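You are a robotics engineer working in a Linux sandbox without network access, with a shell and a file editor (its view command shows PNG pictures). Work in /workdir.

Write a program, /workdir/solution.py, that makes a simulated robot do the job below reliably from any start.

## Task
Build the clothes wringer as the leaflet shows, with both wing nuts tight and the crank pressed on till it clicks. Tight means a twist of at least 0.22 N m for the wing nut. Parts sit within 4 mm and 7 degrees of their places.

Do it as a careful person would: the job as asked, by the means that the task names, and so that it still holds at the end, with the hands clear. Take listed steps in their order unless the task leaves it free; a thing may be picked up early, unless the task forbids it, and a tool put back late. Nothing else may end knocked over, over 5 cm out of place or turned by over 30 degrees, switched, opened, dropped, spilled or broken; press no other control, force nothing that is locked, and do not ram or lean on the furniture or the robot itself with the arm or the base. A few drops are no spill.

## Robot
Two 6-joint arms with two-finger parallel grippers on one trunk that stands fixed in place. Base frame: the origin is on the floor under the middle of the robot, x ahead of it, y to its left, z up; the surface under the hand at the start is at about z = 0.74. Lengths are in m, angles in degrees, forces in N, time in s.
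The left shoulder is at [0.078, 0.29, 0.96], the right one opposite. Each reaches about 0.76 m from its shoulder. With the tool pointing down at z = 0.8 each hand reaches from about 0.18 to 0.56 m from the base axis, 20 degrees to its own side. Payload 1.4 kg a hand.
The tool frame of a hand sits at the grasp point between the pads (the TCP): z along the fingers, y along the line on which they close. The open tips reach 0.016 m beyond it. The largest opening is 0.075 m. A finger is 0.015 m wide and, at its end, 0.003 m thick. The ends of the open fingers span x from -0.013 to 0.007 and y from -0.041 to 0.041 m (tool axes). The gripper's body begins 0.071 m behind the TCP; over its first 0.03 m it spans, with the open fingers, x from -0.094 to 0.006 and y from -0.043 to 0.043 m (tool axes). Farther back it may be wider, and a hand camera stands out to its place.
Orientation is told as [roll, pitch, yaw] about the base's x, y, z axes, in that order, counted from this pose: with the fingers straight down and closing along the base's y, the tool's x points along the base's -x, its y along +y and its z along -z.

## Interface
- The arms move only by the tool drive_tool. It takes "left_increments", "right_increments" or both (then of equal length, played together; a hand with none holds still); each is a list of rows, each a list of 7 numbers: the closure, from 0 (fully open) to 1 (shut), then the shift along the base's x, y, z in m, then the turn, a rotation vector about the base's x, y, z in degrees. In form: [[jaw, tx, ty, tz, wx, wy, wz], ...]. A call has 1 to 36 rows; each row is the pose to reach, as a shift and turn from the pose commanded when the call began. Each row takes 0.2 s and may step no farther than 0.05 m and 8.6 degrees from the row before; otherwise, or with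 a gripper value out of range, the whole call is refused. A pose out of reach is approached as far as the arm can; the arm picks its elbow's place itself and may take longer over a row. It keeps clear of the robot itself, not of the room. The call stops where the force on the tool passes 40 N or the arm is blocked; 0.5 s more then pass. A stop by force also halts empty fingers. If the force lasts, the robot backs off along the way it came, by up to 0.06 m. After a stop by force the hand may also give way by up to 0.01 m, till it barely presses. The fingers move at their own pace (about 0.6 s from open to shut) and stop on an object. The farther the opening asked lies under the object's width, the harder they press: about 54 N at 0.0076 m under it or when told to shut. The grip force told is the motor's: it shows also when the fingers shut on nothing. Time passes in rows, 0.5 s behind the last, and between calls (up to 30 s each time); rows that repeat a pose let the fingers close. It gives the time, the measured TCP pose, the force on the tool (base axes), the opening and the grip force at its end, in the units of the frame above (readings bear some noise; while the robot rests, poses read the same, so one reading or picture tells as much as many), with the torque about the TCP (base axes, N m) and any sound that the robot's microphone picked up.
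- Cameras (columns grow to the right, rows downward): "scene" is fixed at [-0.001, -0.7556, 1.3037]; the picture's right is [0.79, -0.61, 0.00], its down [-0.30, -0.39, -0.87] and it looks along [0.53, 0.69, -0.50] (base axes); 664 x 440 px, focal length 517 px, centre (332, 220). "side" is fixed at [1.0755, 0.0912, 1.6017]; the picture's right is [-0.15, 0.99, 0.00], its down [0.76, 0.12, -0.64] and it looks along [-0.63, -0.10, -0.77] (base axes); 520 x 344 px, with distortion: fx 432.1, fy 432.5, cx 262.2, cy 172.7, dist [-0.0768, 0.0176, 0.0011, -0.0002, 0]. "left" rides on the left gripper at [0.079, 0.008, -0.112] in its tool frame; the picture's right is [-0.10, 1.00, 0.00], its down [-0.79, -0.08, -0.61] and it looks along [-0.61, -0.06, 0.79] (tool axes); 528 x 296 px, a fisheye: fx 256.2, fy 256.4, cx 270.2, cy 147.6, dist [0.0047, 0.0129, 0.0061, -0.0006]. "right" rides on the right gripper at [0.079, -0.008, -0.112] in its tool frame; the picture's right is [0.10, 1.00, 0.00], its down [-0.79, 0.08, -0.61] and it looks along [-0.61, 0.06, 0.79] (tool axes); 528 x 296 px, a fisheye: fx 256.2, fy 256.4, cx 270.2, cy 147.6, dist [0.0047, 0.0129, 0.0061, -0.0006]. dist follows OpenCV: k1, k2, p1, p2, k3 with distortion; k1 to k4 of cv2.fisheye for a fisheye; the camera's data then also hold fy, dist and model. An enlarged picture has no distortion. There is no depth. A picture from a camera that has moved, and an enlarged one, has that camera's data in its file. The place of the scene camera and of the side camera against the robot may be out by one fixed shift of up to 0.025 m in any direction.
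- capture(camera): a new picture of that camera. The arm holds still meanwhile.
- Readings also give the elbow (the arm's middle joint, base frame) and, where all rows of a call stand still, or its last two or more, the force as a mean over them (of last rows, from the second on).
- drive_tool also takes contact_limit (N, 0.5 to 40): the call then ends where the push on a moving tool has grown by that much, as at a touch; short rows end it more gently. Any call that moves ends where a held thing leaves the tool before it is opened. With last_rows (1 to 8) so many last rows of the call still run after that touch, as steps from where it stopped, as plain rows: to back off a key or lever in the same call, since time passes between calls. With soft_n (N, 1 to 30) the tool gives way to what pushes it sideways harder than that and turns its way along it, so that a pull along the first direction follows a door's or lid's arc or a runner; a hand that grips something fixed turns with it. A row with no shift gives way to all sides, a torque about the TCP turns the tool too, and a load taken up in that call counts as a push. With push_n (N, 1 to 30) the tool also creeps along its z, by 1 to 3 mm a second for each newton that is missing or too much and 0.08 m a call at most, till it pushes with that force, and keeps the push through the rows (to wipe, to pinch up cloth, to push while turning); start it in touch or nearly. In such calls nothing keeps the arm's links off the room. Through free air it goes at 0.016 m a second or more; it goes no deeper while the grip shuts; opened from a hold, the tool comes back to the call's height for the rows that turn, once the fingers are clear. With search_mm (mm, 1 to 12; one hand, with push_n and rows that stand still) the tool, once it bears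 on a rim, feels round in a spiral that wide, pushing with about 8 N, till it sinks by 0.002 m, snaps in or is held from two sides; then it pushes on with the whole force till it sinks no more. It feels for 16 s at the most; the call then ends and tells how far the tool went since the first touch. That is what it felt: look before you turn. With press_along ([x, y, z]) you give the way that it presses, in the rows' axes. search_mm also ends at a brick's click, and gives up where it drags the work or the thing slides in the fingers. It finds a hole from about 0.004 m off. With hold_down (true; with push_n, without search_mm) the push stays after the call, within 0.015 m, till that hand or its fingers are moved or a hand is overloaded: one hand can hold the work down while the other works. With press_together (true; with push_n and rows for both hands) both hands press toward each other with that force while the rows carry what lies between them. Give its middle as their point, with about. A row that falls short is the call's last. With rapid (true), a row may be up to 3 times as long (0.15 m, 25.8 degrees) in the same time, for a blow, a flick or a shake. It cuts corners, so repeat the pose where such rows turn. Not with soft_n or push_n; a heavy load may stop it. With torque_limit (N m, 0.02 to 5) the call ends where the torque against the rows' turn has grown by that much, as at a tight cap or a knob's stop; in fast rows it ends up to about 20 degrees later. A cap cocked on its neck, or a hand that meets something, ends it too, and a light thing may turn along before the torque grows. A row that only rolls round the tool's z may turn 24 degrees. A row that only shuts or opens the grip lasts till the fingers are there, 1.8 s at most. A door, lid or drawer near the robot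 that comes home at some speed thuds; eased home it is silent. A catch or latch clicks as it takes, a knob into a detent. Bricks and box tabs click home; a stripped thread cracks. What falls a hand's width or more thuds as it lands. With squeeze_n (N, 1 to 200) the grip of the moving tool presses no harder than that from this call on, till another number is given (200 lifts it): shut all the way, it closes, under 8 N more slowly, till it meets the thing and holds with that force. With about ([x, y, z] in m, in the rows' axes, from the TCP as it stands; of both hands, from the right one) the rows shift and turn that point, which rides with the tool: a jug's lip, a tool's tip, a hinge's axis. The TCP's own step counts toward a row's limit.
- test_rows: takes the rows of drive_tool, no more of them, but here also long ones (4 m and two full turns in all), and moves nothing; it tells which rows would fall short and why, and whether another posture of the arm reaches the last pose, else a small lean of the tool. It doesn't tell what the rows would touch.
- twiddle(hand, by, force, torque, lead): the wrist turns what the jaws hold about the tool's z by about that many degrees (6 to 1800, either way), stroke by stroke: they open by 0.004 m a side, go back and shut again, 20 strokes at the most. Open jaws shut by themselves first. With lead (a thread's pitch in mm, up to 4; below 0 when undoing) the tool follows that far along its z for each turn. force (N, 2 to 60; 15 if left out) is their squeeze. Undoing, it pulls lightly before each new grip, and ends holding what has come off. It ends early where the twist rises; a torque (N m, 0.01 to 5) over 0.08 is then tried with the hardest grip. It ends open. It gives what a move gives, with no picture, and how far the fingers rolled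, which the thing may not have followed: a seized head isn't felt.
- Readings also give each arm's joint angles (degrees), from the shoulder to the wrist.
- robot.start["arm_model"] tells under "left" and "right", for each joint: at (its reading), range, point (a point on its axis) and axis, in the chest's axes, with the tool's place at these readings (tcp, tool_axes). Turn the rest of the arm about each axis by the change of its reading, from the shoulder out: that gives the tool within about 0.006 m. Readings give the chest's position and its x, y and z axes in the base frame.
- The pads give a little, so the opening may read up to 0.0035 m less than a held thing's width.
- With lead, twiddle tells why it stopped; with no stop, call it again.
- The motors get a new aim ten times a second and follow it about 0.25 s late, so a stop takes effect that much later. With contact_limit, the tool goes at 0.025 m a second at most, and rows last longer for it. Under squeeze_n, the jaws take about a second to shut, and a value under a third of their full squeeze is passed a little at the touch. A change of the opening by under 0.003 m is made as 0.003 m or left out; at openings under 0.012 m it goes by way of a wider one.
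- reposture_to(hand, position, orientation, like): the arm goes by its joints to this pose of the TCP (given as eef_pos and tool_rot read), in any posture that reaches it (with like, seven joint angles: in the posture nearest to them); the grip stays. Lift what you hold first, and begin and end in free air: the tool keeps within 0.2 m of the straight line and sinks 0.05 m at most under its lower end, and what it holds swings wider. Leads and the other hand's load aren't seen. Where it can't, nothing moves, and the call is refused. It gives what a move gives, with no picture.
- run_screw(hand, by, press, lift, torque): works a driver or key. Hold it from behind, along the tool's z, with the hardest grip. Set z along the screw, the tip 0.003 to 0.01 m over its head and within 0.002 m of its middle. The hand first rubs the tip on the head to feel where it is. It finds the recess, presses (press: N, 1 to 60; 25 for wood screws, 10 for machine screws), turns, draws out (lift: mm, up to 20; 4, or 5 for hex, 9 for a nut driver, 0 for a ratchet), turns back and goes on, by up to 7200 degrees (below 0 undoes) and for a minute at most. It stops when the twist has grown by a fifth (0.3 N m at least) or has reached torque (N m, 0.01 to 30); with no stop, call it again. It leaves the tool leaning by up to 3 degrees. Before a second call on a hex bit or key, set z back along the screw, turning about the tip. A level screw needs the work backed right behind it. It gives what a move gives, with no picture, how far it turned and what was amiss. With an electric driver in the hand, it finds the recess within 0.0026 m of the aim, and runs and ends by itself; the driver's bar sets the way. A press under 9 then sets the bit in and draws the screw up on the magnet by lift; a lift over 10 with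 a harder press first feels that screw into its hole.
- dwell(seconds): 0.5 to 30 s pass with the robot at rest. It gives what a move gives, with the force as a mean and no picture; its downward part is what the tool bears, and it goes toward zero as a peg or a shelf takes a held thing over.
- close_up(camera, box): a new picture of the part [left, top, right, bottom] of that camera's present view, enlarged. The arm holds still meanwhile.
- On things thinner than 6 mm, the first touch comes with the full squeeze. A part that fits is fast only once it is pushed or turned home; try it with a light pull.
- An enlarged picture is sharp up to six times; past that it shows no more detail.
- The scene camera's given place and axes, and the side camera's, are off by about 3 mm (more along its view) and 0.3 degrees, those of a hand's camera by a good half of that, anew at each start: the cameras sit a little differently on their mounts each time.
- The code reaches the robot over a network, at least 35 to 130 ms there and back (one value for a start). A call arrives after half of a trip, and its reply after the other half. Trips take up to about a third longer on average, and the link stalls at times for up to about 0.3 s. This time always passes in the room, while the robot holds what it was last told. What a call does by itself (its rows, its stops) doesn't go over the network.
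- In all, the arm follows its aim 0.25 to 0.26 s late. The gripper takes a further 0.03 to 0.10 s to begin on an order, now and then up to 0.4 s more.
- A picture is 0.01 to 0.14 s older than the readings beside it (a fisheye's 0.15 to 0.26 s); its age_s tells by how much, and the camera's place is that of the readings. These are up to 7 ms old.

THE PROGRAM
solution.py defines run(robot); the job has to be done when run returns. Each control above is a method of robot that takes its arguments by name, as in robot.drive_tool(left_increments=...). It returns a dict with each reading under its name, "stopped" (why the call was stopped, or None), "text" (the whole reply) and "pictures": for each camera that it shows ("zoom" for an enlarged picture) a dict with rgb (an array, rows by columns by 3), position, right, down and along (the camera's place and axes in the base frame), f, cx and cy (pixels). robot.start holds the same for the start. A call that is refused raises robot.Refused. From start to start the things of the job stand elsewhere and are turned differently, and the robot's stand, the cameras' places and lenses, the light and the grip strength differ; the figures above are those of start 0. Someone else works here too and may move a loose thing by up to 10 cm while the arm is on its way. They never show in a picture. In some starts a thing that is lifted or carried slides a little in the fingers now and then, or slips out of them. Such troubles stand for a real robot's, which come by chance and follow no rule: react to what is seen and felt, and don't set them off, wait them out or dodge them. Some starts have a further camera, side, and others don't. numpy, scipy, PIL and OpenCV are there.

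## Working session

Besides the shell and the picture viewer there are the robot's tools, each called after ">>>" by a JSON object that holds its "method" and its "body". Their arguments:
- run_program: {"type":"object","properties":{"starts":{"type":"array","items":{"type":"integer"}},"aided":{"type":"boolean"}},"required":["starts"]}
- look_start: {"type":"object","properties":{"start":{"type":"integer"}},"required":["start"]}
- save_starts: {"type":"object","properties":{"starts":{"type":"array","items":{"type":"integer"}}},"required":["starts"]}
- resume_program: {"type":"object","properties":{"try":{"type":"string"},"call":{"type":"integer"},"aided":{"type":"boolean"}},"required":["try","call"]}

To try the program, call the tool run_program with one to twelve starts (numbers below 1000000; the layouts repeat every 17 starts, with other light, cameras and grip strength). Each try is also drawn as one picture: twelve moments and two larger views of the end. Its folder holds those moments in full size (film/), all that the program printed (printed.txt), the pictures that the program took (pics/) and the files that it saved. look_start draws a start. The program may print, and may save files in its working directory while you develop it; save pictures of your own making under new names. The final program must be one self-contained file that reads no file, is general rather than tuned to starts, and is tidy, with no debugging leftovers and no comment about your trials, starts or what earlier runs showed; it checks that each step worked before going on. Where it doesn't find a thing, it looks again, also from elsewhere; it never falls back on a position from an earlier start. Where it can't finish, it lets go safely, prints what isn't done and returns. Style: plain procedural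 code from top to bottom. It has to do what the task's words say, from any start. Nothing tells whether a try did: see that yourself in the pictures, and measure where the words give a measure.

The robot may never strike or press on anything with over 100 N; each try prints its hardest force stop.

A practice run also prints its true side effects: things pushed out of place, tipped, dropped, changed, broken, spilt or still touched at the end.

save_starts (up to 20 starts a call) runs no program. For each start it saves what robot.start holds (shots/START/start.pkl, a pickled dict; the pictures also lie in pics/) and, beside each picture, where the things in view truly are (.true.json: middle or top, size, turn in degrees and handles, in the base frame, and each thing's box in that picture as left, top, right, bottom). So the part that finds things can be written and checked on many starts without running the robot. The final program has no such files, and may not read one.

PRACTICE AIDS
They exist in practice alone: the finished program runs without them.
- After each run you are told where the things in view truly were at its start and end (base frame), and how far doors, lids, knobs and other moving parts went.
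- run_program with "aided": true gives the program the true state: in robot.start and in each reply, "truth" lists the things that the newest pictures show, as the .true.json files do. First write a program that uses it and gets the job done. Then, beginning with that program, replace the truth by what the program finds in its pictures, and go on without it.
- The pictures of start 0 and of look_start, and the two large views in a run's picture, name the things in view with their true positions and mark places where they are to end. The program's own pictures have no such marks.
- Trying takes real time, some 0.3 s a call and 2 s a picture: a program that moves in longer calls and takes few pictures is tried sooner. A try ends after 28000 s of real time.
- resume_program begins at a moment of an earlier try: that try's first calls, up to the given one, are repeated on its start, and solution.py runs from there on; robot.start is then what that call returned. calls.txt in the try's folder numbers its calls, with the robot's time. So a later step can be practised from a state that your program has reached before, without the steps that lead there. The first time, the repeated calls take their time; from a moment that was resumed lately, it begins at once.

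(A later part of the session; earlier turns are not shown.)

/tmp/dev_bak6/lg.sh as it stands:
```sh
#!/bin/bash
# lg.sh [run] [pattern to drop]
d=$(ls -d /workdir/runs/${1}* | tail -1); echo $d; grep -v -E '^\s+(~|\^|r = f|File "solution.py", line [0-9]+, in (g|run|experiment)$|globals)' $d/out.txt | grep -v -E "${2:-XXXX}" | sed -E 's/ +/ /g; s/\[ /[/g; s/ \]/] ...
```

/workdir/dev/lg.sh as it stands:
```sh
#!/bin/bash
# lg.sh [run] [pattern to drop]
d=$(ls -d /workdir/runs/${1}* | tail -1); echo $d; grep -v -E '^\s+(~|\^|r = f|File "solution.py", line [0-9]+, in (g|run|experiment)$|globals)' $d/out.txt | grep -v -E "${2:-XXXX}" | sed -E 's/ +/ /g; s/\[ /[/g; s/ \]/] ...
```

```bash
cd /workdir && cat src/75_grips.py src/80_seats.py
```

```text
# ---------------------------------------------------------------- choosing grips
# A grip is the tool's pose in the part's frame. Grips and the postures that they ask for are given
# costs, which grow as reach, room or hold get scarce and are infinite where these are lacking.

PAD_SPOT, TIP_SPOT = np.array([(-1, 0, 7), (1.5, 0, 11.5)]) * MM
PAD = np.array([(x, 0, z) for z in np.arange(15, -10, -2) for x in np.arange(5.5, 0.9 * (z - 16), -2)]) * MM
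SLACK = 3 * MM
STROKE = 80
NUT_TILTS = [shifted(turn(X, tilt), 5.4 * MM * Z) for tilt in (30, -30)]


def pinches(kind):
    """The ways to pinch a part, in mm: the closing axis, the width, the points between the pads and a cost."""
    spokes = [rot(Y, angle) @ X for angle in range(0, 180, 15)]
    if 'bearing' in kind:
        height = {'bottom bearing': 20, 'tall bearing': 45, 'pinned bearing': 18}[kind]
        levels = [level for level in (3, 8, 14, 22, 31, 37, 42) if level <= height] + [height - 2] * (height < 25)
        return [(Y, 27, block((-11, -4, 4, 11), (0,), levels), 0), (X, 37.8, block((0,), (-11.6, 11.6), levels[::2]), 2)]
    if 'roller' in kind:
        return [(spoke, 44, block((0,), (-20, 0, 20), (0,)) + out * np.cross(spoke, Y), 0) for spoke in spokes for out in (-4, 4)]
    if kind == 'spring':
        return [(rot(X, 90) @ spoke, 16.6, block((0,), (0,), (4, 10, 20.6, 26.6)), 0) for spoke in spokes]
    if kind in PLANKS:
        width, thickness = (56, 12) if kind == 'bridge' else (46, 10)
        inward, middle = width / 2 - 13, (thickness / 2,)
        return [(X, width, block((0,), (-132, -120, -90, -60, -30, 0, 30, 60, 90, 120, 132), (thickness - 3,)), 0),
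                (Z, thickness, block((-inward, inward), (-80, -40, 0, 40, 80), middle), 0),
                (Z, thickness, block((-17, -13, 13, 17), (-131, -125, 125, 131), middle), 0)]
    if kind == 'wing nut':
        return [(X, 35.5, block((0,), (0,), (10.5, 13, 16)), 1.5), (Y, 4, block((-13.5, 13.5), (0,), (15, 18)), 0),
                (Y, 15.6, block((0,), (0,), (6, 9)), 0.5), (Z, 11, block((-1, 1), (-5.5, 5.5), (5.5,)), 0)]
    if kind == 'crank':
        return ([(spoke, 21.2, block((0,), (-28, -40), (-54.5,)), spoke[0] ** 2) for spoke in spokes]
                + [(spoke, 21.4, block((0,), (4, 9), (0,)), 0) for spoke in spokes[::2]]
                + [(Y, 5.7, block((0,), (-2.8,), (-22, -30)), 0), (X, 21, block((0,), (-2.8,), (-18, -30)), 0)])
    return [(X, 0.8, block((-49.6, 49.6), (-60, -40, -20, 0, 20, 40, 60), (13, 16)), 0)]


@cache
def grips_of(kind):
    """All grips on a kind of part, with their widths and costs."""
    model = MODELS[kind]
    solid = make_model([corners / MM for corners in model.pieces], 1.2 if kind == 'wing nut' else 9)
    rows = []
    for axis, width, points, cost in pinches(kind):
        first = unit(np.cross(axis, Y if abs(axis[1]) < 0.5 and kind != 'spring' else Z))
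        rotations = [rot(axis, angle) @ np.column_stack([np.cross(side * axis, first), side * axis, first])
                     for side in (1, -1) for angle in range(0, 360, 10)]
        spots = [PAD_SPOT] + (kind in ('wing nut', 'spring')) * [TIP_SPOT]
        poses = np.array([pose(point * MM - rotation @ spot, rotation) for spot in spots for point in points for rotation in rotations])
        touch = np.minimum(*(distances(solid, apply(poses, PAD + side * (width / 2 - 0.4) * MM * Y), MM) < 0.3 * MM
                             for side in (1, -1)))
        area = 4 * touch.sum(1) + 1e-9
        middle = apply(inverse(poses), model.centre[None])[:, 0] - 4 * touch @ PAD / area[:, None]
        costs = cost + 50 / area + (np.linalg.norm(middle, axis=1) / (0.02 if 'roller' in kind else 0.08)) ** 2
        free = clearance(gripper(width * MM + 2 * SLACK), poses, [(solid, np.eye(4))], SLACK) > SLACK - MM
        free &= clearance(gripper(width * MM + 3 * MM)[:2], poses, [(solid, np.eye(4))], SLACK) > 1.3 * MM
        rows += [(place, width * MM, cost) for place, cost, good in zip(poses, costs, free & (area > 25)) if good]
    return SimpleNamespace(**dict(zip(('poses', 'widths', 'costs'), map(np.array, zip(*rows)))))


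def some_of(grips, index):
    return SimpleNamespace(poses=grips.poses[index], widths=grips.widths[index], costs=grips.costs[index])


def grip_on(thing):
    """The present grip on a held part, as a set of one."""
    return SimpleNamespace(poses=inverse(thing.pose)[None], widths=np.array([thing.width]), costs=np.zeros(1))


def symmetries(kind):
    """The motions that leave a part the same as far as its use goes."""
    if kind in ('crank', 'grey roller'):
        ends = [np.eye(4)]
    else:
        ends = [np.eye(4), turn(X if kind == 'spring' else Z, 180)]
    if 'roller' in kind or kind == 'spring':
        spins = [turn(Z if kind == 'spring' else Y, angle) for angle in range(0, 360, 15)]
    elif kind == 'wing nut':
        spins = [turn(Z, angle) for angle in range(0, 180, 10)]
    else:
        spins = [np.eye(4), turn(X, 180)] if kind == 'tall bearing' else [np.eye(4)]
    middle = pose(MODELS[kind].centre * Z * (kind != 'crank'))
    return np.array([middle @ end @ spin @ inverse(middle) for end in ends for spin in spins])


def reach_costs(arm, tools, motions=()):
    """What it costs the arm to reach the tool poses, and these after each of the motions."""
    room = np.min([leeway(postures_for(arm, motion @ tools)) for motion in [np.eye(4), *motions]], axis=0)
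    return np.where(room > 2, 8 / (room.clip(2) + 1), np.inf)


def room_costs(tools, widths, obstacles, floor):
    """What the gripper's nearness to the obstacles and the floor costs, with its jaws a little wider than the widths."""
    _, some, back = np.unique(np.column_stack([np.round(tools.reshape(-1, 16), 4) + 0.0, widths]), axis=0,
                              return_index=True, return_inverse=True)
    tools, widths, room = tools[some], widths[some], np.zeros(len(some))
    for width in np.unique(widths):
        index = np.flatnonzero(widths == width)
        parts = gripper(width + 2 * SLACK)
        room[index] = np.minimum(2 * (height_of(parts[:2], tools[index]) - floor) + MM,
                                 (height_of(parts[2:], tools[index]) - cell.table - BOARD) / 2)
        for movers, share, least in ((parts[:2], 1, 0), (parts[2:], 0.5, 4 * MM), (gripper(width)[:2], 1, 0)):
            index = index[room[index] > 0]
            room[index] = np.minimum(room[index], share * (clearance(movers, tools[index], obstacles, 8 * MM / share + least) - least))
    return np.where(room > 0, 6 * MM / (room.clip(0) + MM), np.inf)[back.ravel()]


def costs_at(arm, grips, places, obstacles, floor, motions=(), extra=0.0):
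    """The costs of the grips (rows) on a part at each of the places (columns).

    Without motions to make there, the hand comes along its own axis and leaves upward. Poses that were tried in vain cost more.
    """
    tools = (places[None] @ grips.poses[:, None]).reshape(-1, 4, 4)
    costs = reach_costs(arm, tools, motions or (pose(-0.045 * tools[:, :3, 2]), pose(0.04 * Z)))
    costs += (extra + np.zeros((len(grips.poses), len(places)))).ravel()
    index = np.flatnonzero(costs < np.inf)
    costs[index] += room_costs(tools[index], np.repeat(grips.widths, len(places))[index], obstacles, floor)
    index = np.flatnonzero(costs < costs.min(initial=np.inf) + 12)
    links = link_poses(arm, postures_for(arm, tools[index]))
    room = np.minimum(clearance([(WRIST, np.eye(4))], links[4], obstacles), room_over_stand(links) - MM)
    costs[index] += np.interp(room, (0, 2 * MM, 0.012), (1e6, 3, 0))
    costs[costs > 1e3] = np.inf
    for tried in arm.tried:
        costs[index] += 2 * (np.linalg.norm((tools[index] - tried)[:, :3] * (1, 1, 1, 15), axis=(1, 2)) < 0.6)
    return costs.reshape(len(grips.poses), len(places))


def obstacles_for(thing):
    return bodies_of(other for other in cell.things if other is not thing and other.holder not in cell.arms) + cell.fixtures


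def floor_under(model, place):
    return np.clip(apply(place, model.corners)[:, 2].min(), cell.table, cell.table + BOARD)


def pick_costs(arm, thing, grips):
    """The robot's platform shouldn't hide the part from the hand's camera.

    A nut that rests on one wing would flip over if it were squeezed by its wings' ends.
    """
    place = place_of(thing)
    flips = (thing.kind == 'wing nut' and abs(place[2, 0]) > 0.18) & (grips.widths > 0.03)
    eyes = apply(place @ grips.poses, [arm.mount[:3, 3] - 0.03 * Z])[:, 0]
    costs = np.where(flips, np.inf, grips.costs) + 5 * hidden(STAND, apply(place, thing.model.centre) - 0.015 * X, eyes)
    return costs + costs_at(arm, grips, place[None], obstacles_for(thing), floor_under(thing.model, place))[:, 0]


def seat_costs(arm, thing, grips, seat):
    """For each grip, the least cost of bringing the part to its seat, its pose there and the height at which to let go.

    A nut's cost is the highest along its first stroke.
    """
    options = [(seat.place @ lean @ symmetry, cost, height) for lean, cost, height in seat.releases for symmetry in symmetries(thing.kind)]
    goals, extras, heights = map(np.array, zip(*options))
    costs = np.full((len(grips.poses), len(options)), np.inf)
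    way = cell.frame.pose[:3, :3] @ seat.way
    for height in np.unique(heights):
        columns = np.flatnonzero(heights == height)
        rows = np.flatnonzero(costs.min(1) > extras[columns].min() + 2)
        costs[np.ix_(rows, columns)] = costs_at(
            arm, some_of(grips, rows), shifted(cell.frame.pose @ goals[columns], -height * way), obstacles_for(thing),
            cell.table, [pose(-way * (seat.mouth + 0.015 - height))], extras[columns])
    if thing.kind == 'wing nut':
        costs = np.max([np.roll(costs, angle // 10, axis=1) for angle in range(0, STROKE + 1, 10)], axis=0)
    return costs.min(1), goals[costs.argmin(1)], heights[costs.argmin(1)]


def likely(costs, count):
    """The indices of up to so many of the cheaper entries, varied but with the very cheapest."""
    order = np.argsort(costs)
    order = order[costs[order] < min(costs.min() + 3, 1e3)]
    return order[np.unique((np.linspace(0, 1, count) ** 1.5 * (len(order) - 1)).astype(int))] if len(order) else order


def stages(thing):
    """The poses in which a small part can be set down with most room: on the parts board, a nut also where large parts lay."""
    grid = block((-33, -15, 5, 30), range(-135, 140, 15), (0,)) * MM
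    spots = [apply(other.home, y * Y) for other in held_by(cell.frame) for y in (-0.06, 0.06)
             if thing.kind == 'wing nut' and other.kind in ('drip pan', 'cream roller')]
    count = 4 + len(spots)
    spots += [spot for other in cell.things if other.kind == 'parts board' for spot in apply(other.pose, grid)]
    if thing.kind not in SMALL_PARTS or not spots:
        return np.zeros((0, 4, 4))
    spots, places = np.array(spots) * (1, 1, 0) + (cell.table + 0.018) * Z, []
    room = np.min([distances(model, apply(inverse(place), spots), 0.05) for model, place in parts_known(but=thing)], axis=0)
    for _ in range(count):
        spot = spots[room.argmax()]
        places += [resting(thing.kind, rest, spot, cell.table + BOARD) for rest in turned([UPRIGHT], 0, 360, 30) if room.max() > 0.028]
        room[np.linalg.norm(spots - spot, axis=1) < 0.08] = 0
    return np.array(places).reshape(-1, 4, 4)


def meeting_places(thing):
    """The poses in free air in which a part can go from one hand to the other."""
    rolls = range(0, 360, 45) if thing.kind == 'crank' or thing.kind in SMALL_PARTS else (0, 45, -45)
    places = np.array([pose(point, rotation) @ pose(-thing.model.centre)
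                       for point in block((0.3, 0.38), (-0.1, 0, 0.1), (cell.table + 0.15, cell.table + 0.27))
                       for rotation in turned([rot(Y, roll) for roll in rolls], 0, 360, 30)])
    return places[clearance([(thing.model, np.eye(4))], places, obstacles_for(thing), 0.04) > 0.035]


def onward_costs(thing, seat):
    """For each arm, what each grip on the part costs from when it is taken until the part is in its seat.

    An arm that can't reach the seat of a large part may still hold the part while the other takes a better grip.
    """
    grips = grips_of(thing.kind)
    onward = {arm.name: grips.costs + seat_costs(arm, thing, grips, seat)[0] for arm in cell.arms}
    for arm in cell.arms:
        if thing.kind in LARGE_PARTS and onward[arm.name].min() == np.inf:
            index = likely(grips.costs, 40)
            onward[arm.name][index] = grips.costs[index] + ways_by_hand(arm, thing, some_of(grips, index), onward)[0]
    return onward


def ways_by_stage(arm, thing, grips, onward):
    """For each grip, the least cost of setting the part down and taking it anew, and where to do so.

    A nut may be let go tilted, for it falls onto its foot.
    """
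    places, obstacles, floor = stages(thing), obstacles_for(thing), cell.table + BOARD
    after = np.full(len(places), np.inf)
    for taker in cell.arms if len(places) else ():
        index = likely(onward[taker.name], 150)
        costs = costs_at(taker, some_of(grips_of(thing.kind), index), places, obstacles, floor)
        after = np.vstack([after, costs + onward[taker.name][index, None]]).min(0)
    if not (after < np.inf).any():
        return np.full(len(grips.poses), np.inf), None
    if thing.kind == 'wing nut':
        places = np.vstack([places] + [places @ tilt for tilt in NUT_TILTS])
        after = np.r_[after, after + 1, after + 1]
    costs = costs_at(arm, grips, places, obstacles, floor, extra=after + 2.5)
    return costs.min(1), places[costs.argmin(1)]


def ways_by_hand(arm, thing, grips, onward):
    """For each grip, the least cost of passing the part to the other hand, where to do so and that hand's grip."""
    taker, places, obstacles = other_arm(arm), meeting_places(thing), obstacles_for(thing)
    index = likely(onward[taker.name], 60)
    if not len(index):
        return np.full(len(grips.poses), np.inf), None, None
    takes = some_of(grips_of(thing.kind), index)
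    given = costs_at(arm, grips, places, obstacles, cell.table + 0.02, extra=5 * (places[:, 2, 3] - cell.table))
    taken = costs_at(taker, takes, places, obstacles, cell.table + 0.02) + onward[taker.name][index, None]
    costs, choices = [], []
    for grip, width, give in zip(grips.poses, grips.widths, given):
        giver = [(model, grip @ pose(-back * Z) @ offset) for model, offset in gripper(width + 0.012) for back in (0, 0.035)]
        room = np.min([clearance(gripper(takes.widths.max() + 0.016), takes.poses @ pose(-back * Z), giver, 0.03)
                       for back in (0, 0.025, 0.05)], axis=0)
        total = give + taken + np.where(room > 5 * MM, 0.03 / room.clip(MM), np.inf)[:, None]
        for _ in range(8):
            j, k = np.unravel_index(total.argmin(), total.shape)
            if total[j, k] == np.inf or arms_pass(arm, places[k] @ grip, places[k] @ takes.poses[j]):
                break
            total[np.linalg.norm(takes.poses[:, :3, :3] - takes.poses[j, :3, :3], axis=(1, 2)) < 0.5, k] = np.inf
        else:
            total[j, k] = np.inf
        costs.append(total[j, k] + (1 if thing.kind in LARGE_PARTS else 5))
        choices.append((j, k))
    return np.array(costs), places[[k for _, k in choices]], [some_of(takes, [j]) for j, _ in choices]


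def arms_pass(arm, tool, other_tool):
    """Whether the wrists and forearms stay clear while the other hand comes along its axis to its pose."""
    ours = arm_bodies(arm, tool, 0.03)
    for back in (0, 0.05):
        theirs = arm_bodies(other_arm(arm), other_tool @ pose(-back * Z), 0.03)
        if min(clearance(a[4:], np.eye(4)[None], b, 0.02)[0] for a, b in ((ours, theirs), (theirs, ours))) < 0.015:
            return False
    return True


def choose_pick(things, seat):
    """The arm, the part and the grip with which the seat is filled at the least cost."""
    options = []
    for thing in things:
        grips, onward = grips_of(thing.kind), onward_costs(thing, seat)
        for arm in cell.arms:
            picks = pick_costs(arm, thing, grips)
            total = picks + onward[arm.name] - grips.costs
            index = likely(picks, 150)
            if len(index) and total.min() > picks.min() + 6:
                total[index] = np.minimum(total[index], picks[index] + ways_by_stage(arm, thing, some_of(grips, index), onward)[0])
            index = likely(picks, 30)
            if len(index) and total.min() > picks.min() + (5 if thing.kind in LARGE_PARTS else 14):
                total[index] = np.minimum(total[index], picks[index] + ways_by_hand(arm, thing, some_of(grips, index), onward)[0])
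            total = np.minimum(total, picks + 100)
            options.append((total.min(), thing, arm, total.argmin()))
    cost, thing, arm, index = min(options, key=lambda option: option[0])
    if cost == np.inf:
        lose(thing, 'is out of reach where it seems to lie')
    return arm, thing, some_of(grips, [index])


# ---------------------------------------------------------------- where the parts belong, in the frame's axes

def make_seat(kind, point, mouth, heights, cost=0.0, way=-Z, sites=((0, 0, 0),), aim=(1.2, 0.5)):
    """A part's place, given in mm. Coming along the way, the part meets its guides at the mouth's distance from there.

    It may be let go at the heights, each mm of which has a cost; a release is (lean, cost, height). The sites are the points of the part that
    have to be brought within the aim, across and along the rollers.
    """
    releases = [(np.eye(4), cost * height, height * MM) for height in heights]
    place = pose(np.array(point) * MM)
    return SimpleNamespace(kind=kind, place=place, goal=place.copy(), mouth=mouth * MM, way=way, releases=releases,
                           sites=np.array(sites) * MM, aim=np.array(aim) * MM, part=None, done=False, troubles=0, eyes=[])


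def pan_seat():
    seat = make_seat('drip pan', (0, 0, 12.5), 5, (1,), sites=((-50, 95, 0), (-50, -95, 0)), aim=(1.8, 1.8))
    seat.releases += [(about(pose(-0.05 * X), turn(Y, -lean)), lean / 10, MM) for lean in (10, 20, 30)]
    return seat


def board_seat(x):
    seat = make_seat('feed board', (x, 0, 97), 14.5, (1, 4, 7, 9), 0.2, sites=((0, 126, 0), (0, -126, 0)), aim=(1, 1))
    seat.releases += [(turn(Y, side * lean), cost, height * MM) for side in (1, -1)
                      for lean, height, cost in ((6, 4, 2.5), (6, 7, 3.5), (6, 9, 5), (12, 7, 7.5), (12, 9, 10))]
    return seat


def leaflet_seats():
    """The seats in the order of the leaflet's steps."""
    ends = (126, -126)
    holes = [(0, y, 0) for y in ends]
    return [
        pan_seat(),
        *(make_seat('bottom bearing', (0, y, 70), 115, range(17, 100, 10), 0.05) for y in ends),
        make_seat('grey roller', (0, 0, 89.2), 108, (1,), sites=holes, aim=(3, 1.5)),
        *(make_seat('tall bearing', (0, y, 90), 95, range(1, 72, 10), 0.05) for y in ends),
        make_seat('cream roller', (0, 0, 134.2), 63, (1,), sites=holes, aim=(3, 1.5)),
        *(make_seat('pinned bearing', (0, y, 135), 50, (12, 18, 24, 30, 36), 0.05) for y in ends),
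        *(make_seat('spring', (0, y, 153), 14, (2, 5, 8, 10), 0.2, aim=(1, 1)) for y in ends),
        make_seat('bridge', (0, 0, 185), 21, (1, 5, 9), 0.2, sites=((-20.7, 126, 0), (20.7, -126, 0)), aim=(0.7, 0.7)),
        *(make_seat('wing nut', (-20.7 * np.sign(y), y, 198), 8, (3.5,), aim=(0.7, 0.7)) for y in ends),
        board_seat(56.5),
        board_seat(-56.5),
        make_seat('crank', (0, -168, 89.2), 23, (6,), way=Y, sites=((0, 18, 0),), aim=(0.8, 0.8)),
    ]
```

```bash
cd /workdir && cat src/40_arms.py | sed -n 1,205p; sed -n 95,156p src/20_models.py
```

```text
# ---------------------------------------------------------------- the arms and what is known of the cell

cell = SimpleNamespace()

OPENING = 0.075
TOOL_DOWN = np.diag([-1.0, 1.0, -1.0])
LINKS = ((0, 0, 0), (0.02, 0, 0), (0, 0, 0.264), (0, 0, 0.2524), (0, 0, 0.0738), (0, 0, 0.1665))
AXES = (Z, Y, Y, Y, -X, Z)
TCP_ASIDE = 0.044
JOINT_LOW = np.array([-120, -85, 4, -74, -82, -118])
JOINT_HIGH = np.array([120, 115, 158, 101, 82, 118])
LAG = np.array([0.28, 0.75, 0.45, 0.25, 0.48, 0.38])
PLAY = 0.15
STIFFNESS = np.radians([80, 80, 80, 10, 10, 10])
HAND_WEIGHT = 0.4
MIDDLING = np.array([0, 25, 80, 45, 0, 0])


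def link_poses(arm, joints):
    """The poses of the arm's foot and its six links, for one posture or many; the last is the tool's."""
    poses = [pose(arm.foot + 0 * joints[..., :3])]
    for link, axis, angle in zip(LINKS, AXES, joints.T):
        poses.append(poses[-1] @ pose(link, rot(axis, angle)))
    return poses[:-1] + [poses[-1] @ pose(TCP_ASIDE * X)]


def tool_at(arm, joints):
    return link_poses(arm, joints)[-1]


def joints_for(arm, tools):
    """The joint angles for one or many tool poses; out of reach, the elbow's angle is negative."""
    x, z = tools[..., :3, 0], tools[..., :3, 2]
    centre = tools[..., :3, 3] - TCP_ASIDE * x - LINKS[5][2] * z - arm.foot
    heading = np.arctan2(centre[..., 1], centre[..., 0])
    out = np.stack([np.cos(heading), np.sin(heading), 0 * heading], -1)
    swing = np.arcsin((z * np.cross(Z, out)).sum(-1).clip(-1, 1))
    pitch = np.arctan2((z * out).sum(-1), z[..., 2]) % (2 * np.pi)
    reach = (centre * out).sum(-1) - LINKS[1][0] - LINKS[4][2] * np.sin(pitch)
    height = centre[..., 2] - LINKS[4][2] * np.cos(pitch)
    upper, fore = LINKS[2][2], LINKS[3][2]
    bend = (reach ** 2 + height ** 2 - upper ** 2 - fore ** 2) / (2 * upper * fore)
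    elbow = np.where(bend < 1, np.arccos(bend.clip(-1, 1)), 1 - bend)
    shoulder = np.arctan2(reach, height) - np.arctan2(fore * np.sin(elbow), upper + fore * np.cos(elbow))
    unrolled = np.cos(pitch)[..., None] * out - np.sin(pitch)[..., None] * Z
    roll = np.arctan2((x * np.cross(z, unrolled)).sum(-1), (x * unrolled).sum(-1))
    return np.degrees(np.stack([heading, shoulder, elbow, pitch - shoulder - elbow, swing, roll], -1))


def leeway(joints):
    """Degrees to the nearest joint limit; near a stretched elbow they count less."""
    room = np.minimum(joints - JOINT_LOW, JOINT_HIGH - joints)
    return np.minimum(room.min(-1), (joints[..., 2] - 14) / 2)


def tool_pose(position, tilt=0, yaw=0, roll=0):
    """A tool pose that points down, rolled about itself, tilted away from the robot and then turned."""
    return pose(position, rot(Z, yaw) @ rot(Y, -tilt) @ rot(Z, roll) @ TOOL_DOWN)


def take_readings(reply):
    cell.sounds += reply['text'].partition('heard:')[2].partition('\n')[0]
    for arm in cell.arms:
        angles = Rotation.from_euler('xyz', reply[arm.name + '_tool_rot'], degrees=True)
        arm.reading = pose(reply[arm.name + '_eef_pos'], angles.as_matrix() @ TOOL_DOWN)
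        arm.joints = joints_for(arm, arm.reading)
        arm.width = reply[arm.name + '_gripper_width']
        arm.force = np.array(reply[arm.name + '_wrist_force'])
        arm.torque = np.array(reply[arm.name + '_torque'])


def other_arm(arm):
    return cell.arms[arm is cell.arms[0]]


# The motors' readings miss the true poses. A Kalman filter learns a small twist of every link of both arms
# from the pictures. It also holds the errors of the frame's pose and of the subject, the part in work.

ARM_ERRORS = 59
FRAME_ERRORS = slice(2 * ARM_ERRORS, 2 * ARM_ERRORS + 6)
SUBJECT_ERRORS = slice(2 * ARM_ERRORS + 6, 2 * ARM_ERRORS + 12)
LOCAL_DOUBT = np.r_[[1.2 * MM] * 3, [np.radians(0.25)] * 3]


def arm_doubts():
    """The sizes expected of the links' twists, of the joints' sag and play and of what these leave unexplained."""
    twists = [np.r_[[2 * MM] * 3, np.radians((0.5 if link < 4 else 1.5) + 1.5 * np.abs(axis))]
              for link, axis in enumerate((0 * Z, *AXES))]
    return np.r_[np.concatenate(twists), np.radians([0.2, 0.2, 0.5, 0.5, 0.5] + [PLAY] * 6), LOCAL_DOUBT]


def carried(place, point):
    """Turns a twist in the axes of a pose into the shift of a point and the turn, in base axes."""
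    axes = place[..., :3, :3]
    return np.block([[axes, np.cross(axes, (point - place[..., :3, 3])[..., None], axis=-2)], [0 * axes, axes]])


def error_effects(arm, joints, point):
    """How each of the arm's errors shifts a point that rides with the tool, and turns the tool."""
    links = link_poses(arm, joints)
    effects = [carried(link, point) for link in links]
    origins = np.array([link[..., :3, 3] for link in links])
    hinges = np.stack([effect[..., 3:] @ axis for effect, axis in zip(effects[1:], AXES)], -1)
    masses = ((1.4, origins[2:4].mean(0)), (1.0, origins[3:5].mean(0)), (1.2, origins[5:].mean(0)))
    for joint in range(1, 6):
        load = sum(mass * np.cross(centre - origins[joint + 1], -9.8 * Z) for mass, centre in masses[min(joint - 1, 2):])
        effects.append(hinges[..., [joint]] * (load * hinges[..., 3:, joint]).sum(-1)[..., None, None])
    return np.concatenate(effects + [hinges * arm.play, carried(pose(origins[6]), point)], -1)


def true_pose(arm, reading=None):
    reading = arm.reading if reading is None else reading
    error = error_effects(arm, joints_for(arm, reading), reading[..., :3, 3]) @ cell.errors[arm.errors]
    return moved(reading, error[..., :3], np.degrees(error[..., 3:]))


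def reading_for(arm, true):
    reading = true
    for _ in range(4):
        reading = moved(reading, *difference(true, true_pose(arm, reading)))
    return reading


def postures_for(arm, trues):
    """The joint angles for many true poses, roughly: the arm's errors are taken for mere offsets of its joints."""
    return joints_for(arm, trues) + MIDDLING - joints_for(arm, true_pose(arm, tool_at(arm, MIDDLING)))


def age_errors():
    """The unexplained part of an arm's error fades as the arm leaves the posture where it was seen."""
    for arm in cell.arms:
        kept = np.exp(-np.linalg.norm(arm.joints - arm.seen_joints) / 100 - 0.02)
        local = np.arange(arm.errors.stop - 6, arm.errors.stop)
        cell.errors[local] *= kept
        cell.doubt[local] *= kept
        cell.doubt[:, local] *= kept
        cell.doubt[local, local] += (1 - kept ** 2) * LOCAL_DOUBT ** 2
        arm.seen_joints = arm.joints


def set_doubt(errors, spread):
    cell.doubt[errors] = cell.doubt[:, errors] = 0
    cell.doubt[errors, errors] = spread


def make_thing(kind, place, holder=None):
    """A part's pose is kept relative to its holder: an arm, the frame, or none for a loose part.

    Home is where it last lay, borne the weight (N) with which it hangs on a hand.
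    """
    return SimpleNamespace(kind=kind, model=FRAME if kind == 'frame' else MODELS[kind], pose=place, holder=holder,
                           home=place, borne=0.0, spins=np.zeros(len(COILS)))


def place_of(thing):
    if thing.holder is None:
        return thing.pose
    return (cell.frame.pose if thing.holder is cell.frame else true_pose(thing.holder)) @ thing.pose


def hand_over(thing, holder):
    """Keeps the thing where it is, but relative to another holder."""
    place = place_of(thing)
    thing.pose, thing.holder = np.eye(4), holder
    thing.pose = inverse(place_of(thing)) @ place


def held_by(holder):
    return [thing for thing in cell.things if thing.holder is holder]


def bodies_of(things):
    return [(thing.model, place_of(thing)) for thing in things]


def gripper(width):
    return [(FINGERS[side], pose(side * width / 2 * Y)) for side in (1, -1)] + [(HAND, np.eye(4)), (CAMERA, np.eye(4))]


def arm_bodies(arm, tool=None, width=None):
    """The gripper, the wrist and the forearm, as they are or as they would be at a true pose."""
    links = link_poses(arm, arm.joints if tool is None else postures_for(arm, tool))
    tool, width = (true_pose(arm), arm.width) if tool is None else (tool, width)
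    return [(model, tool @ offset) for model, offset in gripper(width)] + [(WRIST, links[4]), (FOREARM, links[3])]


def set_up(robot):
    cell.robot, cell.mishaps = robot, (RuntimeError, ValueError, IndexError, robot.Refused)
    cell.arms = [SimpleNamespace(name=name, side=side, foot=np.array([0.06, 0.3 * side, 0]) + robot.start['chest position'],
                                 errors=slice(number * ARM_ERRORS, (number + 1) * ARM_ERRORS), sag=np.zeros(6),
                                 play=np.zeros(6), thrusts=[], tried=[])
                 for number, (name, side) in enumerate((('left', 1), ('right', -1)))]
    cell.sounds = ''
    take_readings(robot.start)
    for arm in cell.arms:
        arm.lens = robot.start['pictures'][arm.name]
        arm.mount = inverse(arm.reading) @ make_view(arm.lens).pose
        arm.command = arm.sent = arm.reading
        arm.opening, arm.seen_joints = min(arm.width, OPENING), arm.joints
    cell.doubt = np.diag(np.r_[arm_doubts(), arm_doubts(), np.zeros(12)] ** 2)
    cell.errors = np.zeros(len(cell.doubt))
    cell.frame, cell.subject, cell.things, cell.fixtures = None, None, [], [(STAND, np.eye(4))]
    cell.table, cell.lost = 0.74, {kind: [] for kind in MODELS}
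    return make_model(shapes + [lathe([(0, 7.8), (11, 7.8)], sides=24)], 0.7, [lathe([(-0.05, 3.3), (11.05, 3.3)], sides=16)])


def crank_model():
    """Origin at the bottom of the socket, which opens toward +y; the arm hangs along -z."""
    plate = prism(rounded((-10.5, 10.5), (-61.5, 10.5), 5.2), -5.7, 0, axis=1)
    hub = lathe([(0, 10.7), (18.3, 10.7)], axis=1)
    handle = lathe([(-5.7, 6.3), (-15.9, 10.6), (-55.6, 10.6), (-61.5, 8)], (0, -54.5), axis=1)
    return make_model([plate, hub, handle], 1.0, [lathe([(18.2, 6.2), (18.3, 6.2)], axis=1)])


def finger_model(side):
    """In tool axes, with the pad's face at y = 0."""
    sections = [(16, 6.5, -0.3, 0, 1.9), (4, 6.8, -10.6, 0, 4.3), (-10, 7.2, -23.7, 0.6, 6.3),
                (-25, 7.6, -37, 1.4, 11.1), (-40, 8, -48.2, 2.2, 17.2), (-52, 8.4, -69.1, 2.8, 22.1),
                (-62, 8.6, -93.7, 3.3, 22.5), (-71, 8.6, -93.7, 3.3, 22.5)]
    rings = [block((front, back), (side * inner, side * outer), (z,)) for z, front, back, inner, outer in sections]
    return make_model([np.vstack(pair) for pair in zip(rings, rings[1:])], 1.2)


def hand_model():
    """The gripper behind its fingers, in tool axes."""
    return make_model([block((-92, 7), (-44, 44), (-88, -65)), lathe([(-195, 30), (-88, 30)], (-44, 0), sides=10),
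                       block((-100, -70), (-17, 17), (-122, -88))], 2.5)


def camera_model():
    """A hand's camera on its stalk, in tool axes."""
    return make_model([block((-16, 70), (-12, 12), (-126, -114)),
                       prism([(63, -121), (83, -105.5), (98, -125), (78, -140.5)], -21, 21, axis=1)], 2.5)


def stand_model():
    """The robot's platform, its mast and the feet of its arms in the base frame, with the berth that the arms give them."""
    feet = [lathe([(865, 62), (1030, 58)], (65, y), sides=8) for y in (300, -300)]
    return make_model([block((-100, 168), (-470, 470), (770, 865)), block((-100, 10), (-50, 50), (865, 1500)), *feet], 8)


FRAME = frame_model()
FINGERS = {side: finger_model(side) for side in (1, -1)}
HAND = hand_model()
CAMERA = camera_model()
STAND = stand_model()
WRIST = make_model([block((-40, 38), (-38, 38), (-38, 110)), block((-104, -40), (-36, 36), (25, 112))], 5)
FOREARM = make_model([block((-85, 42), (-42, 42), (-35, 225))], 6)
LEAFLET = make_model([prism([(115, 0), (265, 290), (400, 290), (400, 0)], -290, 290, axis=1)], 12)
COILS = [spring_model(spin) for spin in range(0, 360, 30)]
WEIGHTS = {'grey roller': 4.6, 'cream roller': 4.5, 'bridge': 1.1, 'feed board': 0.6, 'drip pan': 1.25, 'crank': 0.55}
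MODELS = {
    'drip pan': pan_model(),
    'bottom bearing': bearing_model(20, 1, 0),
    'tall bearing': bearing_model(45, 1, 1),
    'pinned bearing': bearing_model(18, 0, 1, [lathe([(18, 5), (28.8, 5), (32, 3.6)])]),
    'grey roller': roller_model(True),
    'cream roller': roller_model(False),
    'spring': COILS[0],
    'bridge': plank_model(56, 12, (20.7, -20.7)),
    'feed board': plank_model(46, 10, (0,)),
    'wing nut': nut_model(),
    'crank': crank_model(),
    'parts board': make_model([block((-60, 60), (-166, 166), (0, 8))], 2.5),
}
```

```bash
cd /workdir && ls runs/049_start76/st | tr '\n' ' '; ls runs/049_start76/ov | tr '\n' ' ' | cut -c1-600; dev/lg.sh 049_start76 | awk -F'[][ ]' '$2>=705 && $2<=736' | cut -c1-220; sed -n 705,735p runs/049_start76/calls.txt; head -3 runs/049_start76/sag.txt; cat dev/hooks.py 2>/dev/null | head -150; ls dev
```

```text
0314.pkl 0316.pkl 0317.pkl 0319.pkl 0320.pkl 0322.pkl 0323.pkl 0325.pkl 0326.pkl 0328.pkl 0329.pkl 0334.pkl 0335.pkl 0339.pkl 0341.pkl 0343.pkl 0347.pkl 0350.pkl 0358.pkl 0363.pkl 0366.pkl 0368.pkl 0372.pkl 0374.pkl 0376.pkl 0379.pkl 0381.pkl 0382.pkl 0673.pkl 0678.pkl 0683.pkl 0688.pkl 0693.pkl 0698.pkl 0703.pkl 0708.pkl 0710.pkl 0712.pkl 0721.pkl 0723.pkl 0725.pkl 0728.pkl 0730.pkl 0732.pkl 0735.pkl 0737.pkl 0921.pkl 0923.pkl 0925.pkl 0929.pkl 0932.pkl 0935.pkl 0937.pkl 0939.pkl 0947.pkl 0949.pkl 0951.pkl 0952.pkl 0953.pkl 0955.pkl 0956.pkl 0957.pkl 0959.pkl 0960.pkl 0961.pkl 0963.pkl 0964.pkl 0965.pkl 0969.pkl 0972.pkl 0975.pkl 0977.pkl 0979.pkl 0986.pkl 0988.pkl 0990.pkl 0991.pkl 0992.pkl 0994.pkl 0995.pkl 0996.pkl 0998.pkl 0999.pkl 1000.pkl 1003.pkl 1004.pkl 1005.pkl 1009.pkl 1011.pkl 1013.pkl 1017.pkl 1019.pkl 1025.pkl 1027.pkl 1030.pkl 1034.pkl 1036.pkl 1038.pkl 1045.pkl ck0035.pkl ck0063.pkl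 ck0096.pkl ck0128.pkl ck0169.pkl ck0210.pkl ck0249.pkl ck0297.pkl ck0335.pkl ck0409.pkl ck0451.pkl ck0485.pkl ck0537.pkl ck0705.pkl ck0917.pkl ck1005.pkl ck1075.pkl ck1175.pkl 0005.jpg 0007.jpg 0009.jpg 0012.jpg 0014.jpg 0016.jpg 0019.jpg 0021.jpg 0023.jpg 0025.jpg 0028.jpg 0030.jpg 0032.jpg 0034.jpg 0038.jpg 0040.jpg 0042.jpg 0045.jpg 0047.jpg 0049.jpg 0050.jpg 0052.jpg 0053.jpg 0055.jpg 0056.jpg 0058.jpg 0059.jpg 0062.jpg 0063.jpg 0068.jpg 0070.jpg 0072.jpg 0076.jpg 0078.jpg 0079.jpg 0081.jpg 0082.jpg 0084.jpg 0085.jpg 0087.jpg 0088.jpg 0095.jpg 0096.jpg 0100.jpg 0102.jpg 0104.jpg 0108.jpg 0110.jpg 0111.jpg 0113.jpg 0114.jpg 0116.jpg 0117.jpg 0119.jpg 0120.jpg 0127.jpg 0128.jpg 0132.jpg 0134.jpg 0136.jpg 0140.jpg 0143.jpg 0144.jpg 0146.jpg 0147.jpg 0148.jpg 0150.j
[705 1328s] == CK wing nut wall 3436 cpu 463
[705 1328s] TAKE l wing nut [-237. 110.9 10.4] w11 tilt18 yaw-6 [-3.5 10. 5.5]
[708 1334s] fit l wing nut 0.70 n136 x1 e37 [1.7 2.7 -2.3] [0.7 0.2 -0.2]
[710 1336s] fit l wing nut 0.70 n134 x1 e38 [-0.1 0.1 -0.7] [0.2 0.2 -0.2]
[712 1339s] fit l wing nut 0.75 n125 x0 e41 [-0.2 0.4 0.2] [-0. 0.1 -0.]
[714 1343s] took 9.9 [-1. 1.2 0.] [0. 0. -0.3]
[715 1344s] STOPPED stopped in row 2 (left hand): the force on the tool passed its limit at 51 N (the readings are from after the stop); the commanded pose is now the measured one
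[715 1344s] RECOVER
[716 1345s] RECOVER
[721 1351s] fit l frame 0.69 n93 x1 e25 [-0.6 -1.4 -0.1] [0.1 0.1 0.1]
[721 1351s] SEARCH wing nut
[723 1354s] fit l frame 0.73 n142 x2 e43 [-2.5 -0.2 -0.9] [-0.1 0.1 -0.4]
[725 1358s] fit l frame 0.74 n48 x1 e15 [-0.5 1.4 -0.9] [-0. 0. 0.1]
[725 1358s] TAKE l wing nut [-235.1 114.6 10.3] w11 tilt20 yaw-3 [-3.5 10. 5.5]
[728 1366s] fit l wing nut 0.72 n132 x1 e39 [0.9 -0.4 -2.6] [-0.4 2.3 0.9]
[730 1368s] fit l wing nut 0.72 n138 x1 e41 [-0.9 -0. 0.2] [-0.5 0.6 -0.3]
[732 1371s] fit l wing nut 0.75 n138 x0 e45 [-0.2 0.2 0.] [-0.5 0.1 -0.1]
[733 1373s] took 9.9 [-0.2 0.2 0.] [0. 0. -0.1]
[735 1375s] fit l wing nut 0.71 n99 x3 e27 [-2.5 0.1 -1.1] [-0.4 -1.3 0.4]
[735 1375s] SETDOWN [-199.6 49. 13.3] tilt60 yaw32
705 1327.7 s drive_tool
706 1329.7 s drive_tool
707 1333.9 s drive_tool
708 1334.0 s close_up
709 1336.5 s drive_tool
710 1336.6 s close_up
711 1339.3 s drive_tool
712 1339.3 s close_up
713 1341.5 s drive_tool
714 1342.7 s drive_tool
715 1343.6 s drive_tool
716 1344.6 s drive_tool
717 1345.6 s drive_tool
718 1347.4 s drive_tool
719 1348.4 s drive_tool
720 1351.4 s drive_tool
721 1351.5 s close_up
722 1354.5 s drive_tool
723 1354.5 s close_up
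724 1357.6 s drive_tool
725 1357.7 s close_up
726 1363.9 s drive_tool
727 1365.5 s drive_tool
728 1365.6 s close_up
729 1368.2 s drive_tool
730 1368.3 s close_up
731 1370.9 s drive_tool
732 1371.0 s close_up
733 1373.1 s drive_tool
734 1374.7 s drive_tool
735 1374.8 s close_up
follow 1 0 29.905 -13.625 86.166 87.125 -1.678 4.786 30.364 -13.946 86.63 86.838 -2.217 5.159 1.0 -1.0 1.0 -1.0 -1.0 1.0 0.0 0.0 0.0 0.0 0.0 0.0
follow -1 0 -30.36 -14.019 87.078 86.731 1.961 -5.31 -30.364 -13.946 86.63 86.838 2.217 -5.159 -1.0 -1.0 1.0 -1.0 1.0 -1.0 0.0 0.0 0.0 0.0 0.0 0.0
follow 1 0 5.054 17.693 72.224 74.792 -29.502 0.835 4.976 18.924 70.743 74.752 -30.135 0.697 -1.0 1.0 -1.0 -1.0 -1.0 -1.0 0.126 0.3 0.01 -0.026 -0.042 -0.005
arm_err.py
arm_fit.py
armerr.pkl
build.py
cal_big.py
cal_board.py
cal_frame.py
cal_frame2.py
cal_pan.py
cal_small.py
cal_spring.py
cal_spring2.py
dims.py
dims2.py
dry.sh
e1.py
e2.py
e3.py
e4.py
e5.py
ex.py
fake.py
fake2.py
fing.py
fing2.py
fk.py
frameP.pkl
hook.py
hook2.py
ins.py
kin.py
kin_.py
lg.sh
ov.py
play.py
prune.py
se.py
sheet.py
sl.py
src_046
src_048
src_049
src_pre047
ss.py
st.py
stat.py
sub.py
sv.py
t1.py
t10.py
t11.py
t12.py
t13.py
t14.py
t15.py
t16.py
t17.py
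t18.py
t19.py
t2.py
t20.py
t21.py
t22.py
t23.py
t24.py
t25.py
t3.py
t4.py
t5.py
t6.py
t7.py
t8.py
t9.py
tools.py
tri.py
x1.py
x2.py
x3.py
x4.py
x5.py
x6.py
x7.py
x8.py
x9.py
```

```bash
cd /workdir && cat dev/hook.py | head -220
```

```text
# ================= DEV HOOK (not part of the final program)
import sys, os, pickle, time, io, json, traceback
np.set_printoptions(suppress=True, precision=2, linewidth=200)
DEV = SimpleNamespace(calls=0, t=0.0, n=0, pending=None, truth={}, t0=time.time(), quiet=False)
_NAMED = {id(m): k for k, m in {**MODELS, 'FRAME': FRAME, 'HAND': HAND, 'CAMERA': CAMERA, 'STAND': STAND, 'WRIST': WRIST, 'FOREARM': FOREARM, 'LEAFLET': LEAFLET, 'F1': FINGERS[1], 'F-1': FINGERS[-1]}.items()}
_BYNAME = {**MODELS, 'FRAME': FRAME, 'HAND': HAND, 'CAMERA': CAMERA, 'STAND': STAND, 'WRIST': WRIST, 'FOREARM': FOREARM, 'LEAFLET': LEAFLET, 'F1': FINGERS[1], 'F-1': FINGERS[-1]}
class _P(pickle.Pickler):
    def persistent_id(self, o):
        if o is vars(cell).get('mishaps'): return 'none'
        if isinstance(o, Proxy): return 'robot'
        if isinstance(o, np.ndarray) and o.ndim == 3 and o.dtype == np.float32: return 'none'
        if isinstance(o, np.ndarray) and o.shape == (296, 528, 3): return 'lens'
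        return _NAMED.get(id(o))
class _U(pickle.Unpickler):
    def persistent_load(self, k): return np.zeros((296, 528, 3), np.uint8) if k == 'lens' else _BYNAME.get(k)
def dump(o, f):
    with open(f, 'wb') as h: _P(h).dump(o)
def undump(f): return _U(open(f, 'rb')).load()
def restore(f):
    d = undump(f); vars(cell).clear(); vars(cell).update(d['cell']); vars(cell).pop('mishaps', None)
    for a in cell.arms: vars(a).setdefault('tried', []); vars(a).setdefault('thrusts', []); vars(a).setdefault('sent', a.command)
    for t in cell.things: vars(t).setdefault('borne', 0.0); vars(t).setdefault('home', t.pose); vars(t).setdefault('spins', np.zeros(12)); vars(t).setdefault('as_taken', t.pose)
    vars(cell).setdefault('sounds', ''); vars(cell).setdefault('mishaps', (RuntimeError, ValueError, IndexError))
    vars(cell).setdefault('lost', {k: [] for k in MODELS})
    for v in d.get('views', []):
        v.tones = cv2.GaussianBlur(np.log(v.rgb.astype(np.float32) + 25), (0, 0), 0.7); v.responses = {}
    return d
def fresh_seats():
    old = cell.seats; cell.seats = leaflet_seats()
    for a, b in zip(old, cell.seats): vars(b).update({k: v for k, v in vars(a).items() if k in ('part', 'done', 'goal', 'height', 'aside')})
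def log(*a): print(f'[{DEV.calls} {DEV.t:.0f}s]', *a)
def mm(v): return np.round(np.asarray(v) * 1e3, 1)
def rel(a, b):
    s, w = difference(a, b); return f'{mm(s)} {np.round(w, 1)}'
TIME_CAP = 3000
class TimeUp(Exception): pass
class Proxy:
    def __init__(s, r): s.r = r; s.start = r.start; s.Refused = r.Refused
    def __getattr__(s, name):
        def f(**k):
            r = getattr(s.r, name)(**k); DEV.calls += 1; DEV.t = r.get('time_s', DEV.t); DEV.reply = r
            if DEV.t > TIME_CAP: raise TimeUp()
            if r.get('truth'): DEV.truth = r['truth']
            if r.get('stopped'): log('STOPPED', r['stopped'])
            for line in r.get('text', '').split('\n'):
                if any(w in line.lower() for w in ('sound', 'heard', 'click', 'thud', 'crack', 'out of reach')): log('SOUND', line[:200])
            return r
        return f
def draw(view, bodies, text=''):
    im = view.rgb[:, :, ::-1].copy()
    for k, (m, p) in enumerate(bodies):
        i = visible_edges(view, m, p, [b for j, b in enumerate(bodies) if j != k], most=700)
        for u, v in project(view, apply(p, m.points[i])): cv2.circle(im, (int(u * 16), int(v * 16)), 10, ((0, 255, 255), (255, 0, 255), (255, 255, 0), (0, 255, 0))[k % 4], -1, cv2.LINE_AA, 4)
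    cv2.putText(im, text, (3, im.shape[0] - 6), 0, .5, (0, 0, 255), 1)
    return im
def flush_view():
    if DEV.pending is not None:
        n, view = DEV.pending; DEV.pending = None
        cv2.imwrite(f'ov/{n:04d}.jpg', draw(view, bodies_of(cell.things), f'{n} {view.arm.name}'), [1, 88])
def _wrap(name, before=None, after=None):
    if name not in globals(): return
    f = globals()[name]
    def g(*a, **k):
        if before: before(*a, **k)
        r = f(*a, **k)
        if after: after(r, *a, **k)
        return r
    globals()[name] = g
def _snapped(view, *a, **k):
    DEV.pending = (DEV.calls, view); dump(dict(cell=vars(cell), views=[view]), f'st/{DEV.calls:04d}.pkl')
def _fitted(fit, view, thing, *a, **k):
    if not DEV.quiet: log(' fit', view.arm.name[0], thing.kind, f'{fit.score:.2f} n{fit.count:.0f} x{fit.twist @ fit.weight @ fit.twist:.0f} e{fit.evidence:.0f}' + ('' if fit.doubt is cell.doubt else ' BOLD'), mm(fit.twist[:3]), np.round(np.degrees(fit.twist[3:]), 1))
def checkpoint(tag):
    flush_view(); dump(dict(cell=vars(cell), calls=DEV.calls), f'st/ck{DEV.calls:04d}.pkl'); log('== CK', tag, f'wall {time.time() - DEV.t0:.0f} cpu {time.process_time():.0f}')
def hooks():
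    _wrap('snap', lambda *a, **k: flush_view(), _snapped)
    _wrap('drive', lambda *a, **k: flush_view())
    _wrap('fit_in', None, _fitted)
    _wrap('settle', None, lambda r, arm, target, *a, **k: log(' settle', arm.name[0], rel(true_pose(arm), target)))
    if 'more_hooks' in globals(): more_hooks()
_run = globals().get('run')
def run(robot):
    sys.stdout = open('out.txt', 'w', buffering=1); os.makedirs('ov', exist_ok=True); os.makedirs('st', exist_ok=True)
    hooks(); robot = Proxy(robot)
    try:
        if RESUME:
            d = restore(RESUME); cell.robot = robot; cell.mishaps += (robot.Refused,); fresh_seats(); DEV.calls = d.get('calls') or int(RESUME[-8:-4])
        globals().get('experiment', _run)(robot)
    except Exception:
        traceback.print_exc(file=sys.stdout)
    flush_view(); log('END', f'wall {time.time() - DEV.t0:.0f} cpu {time.process_time():.0f}')
```

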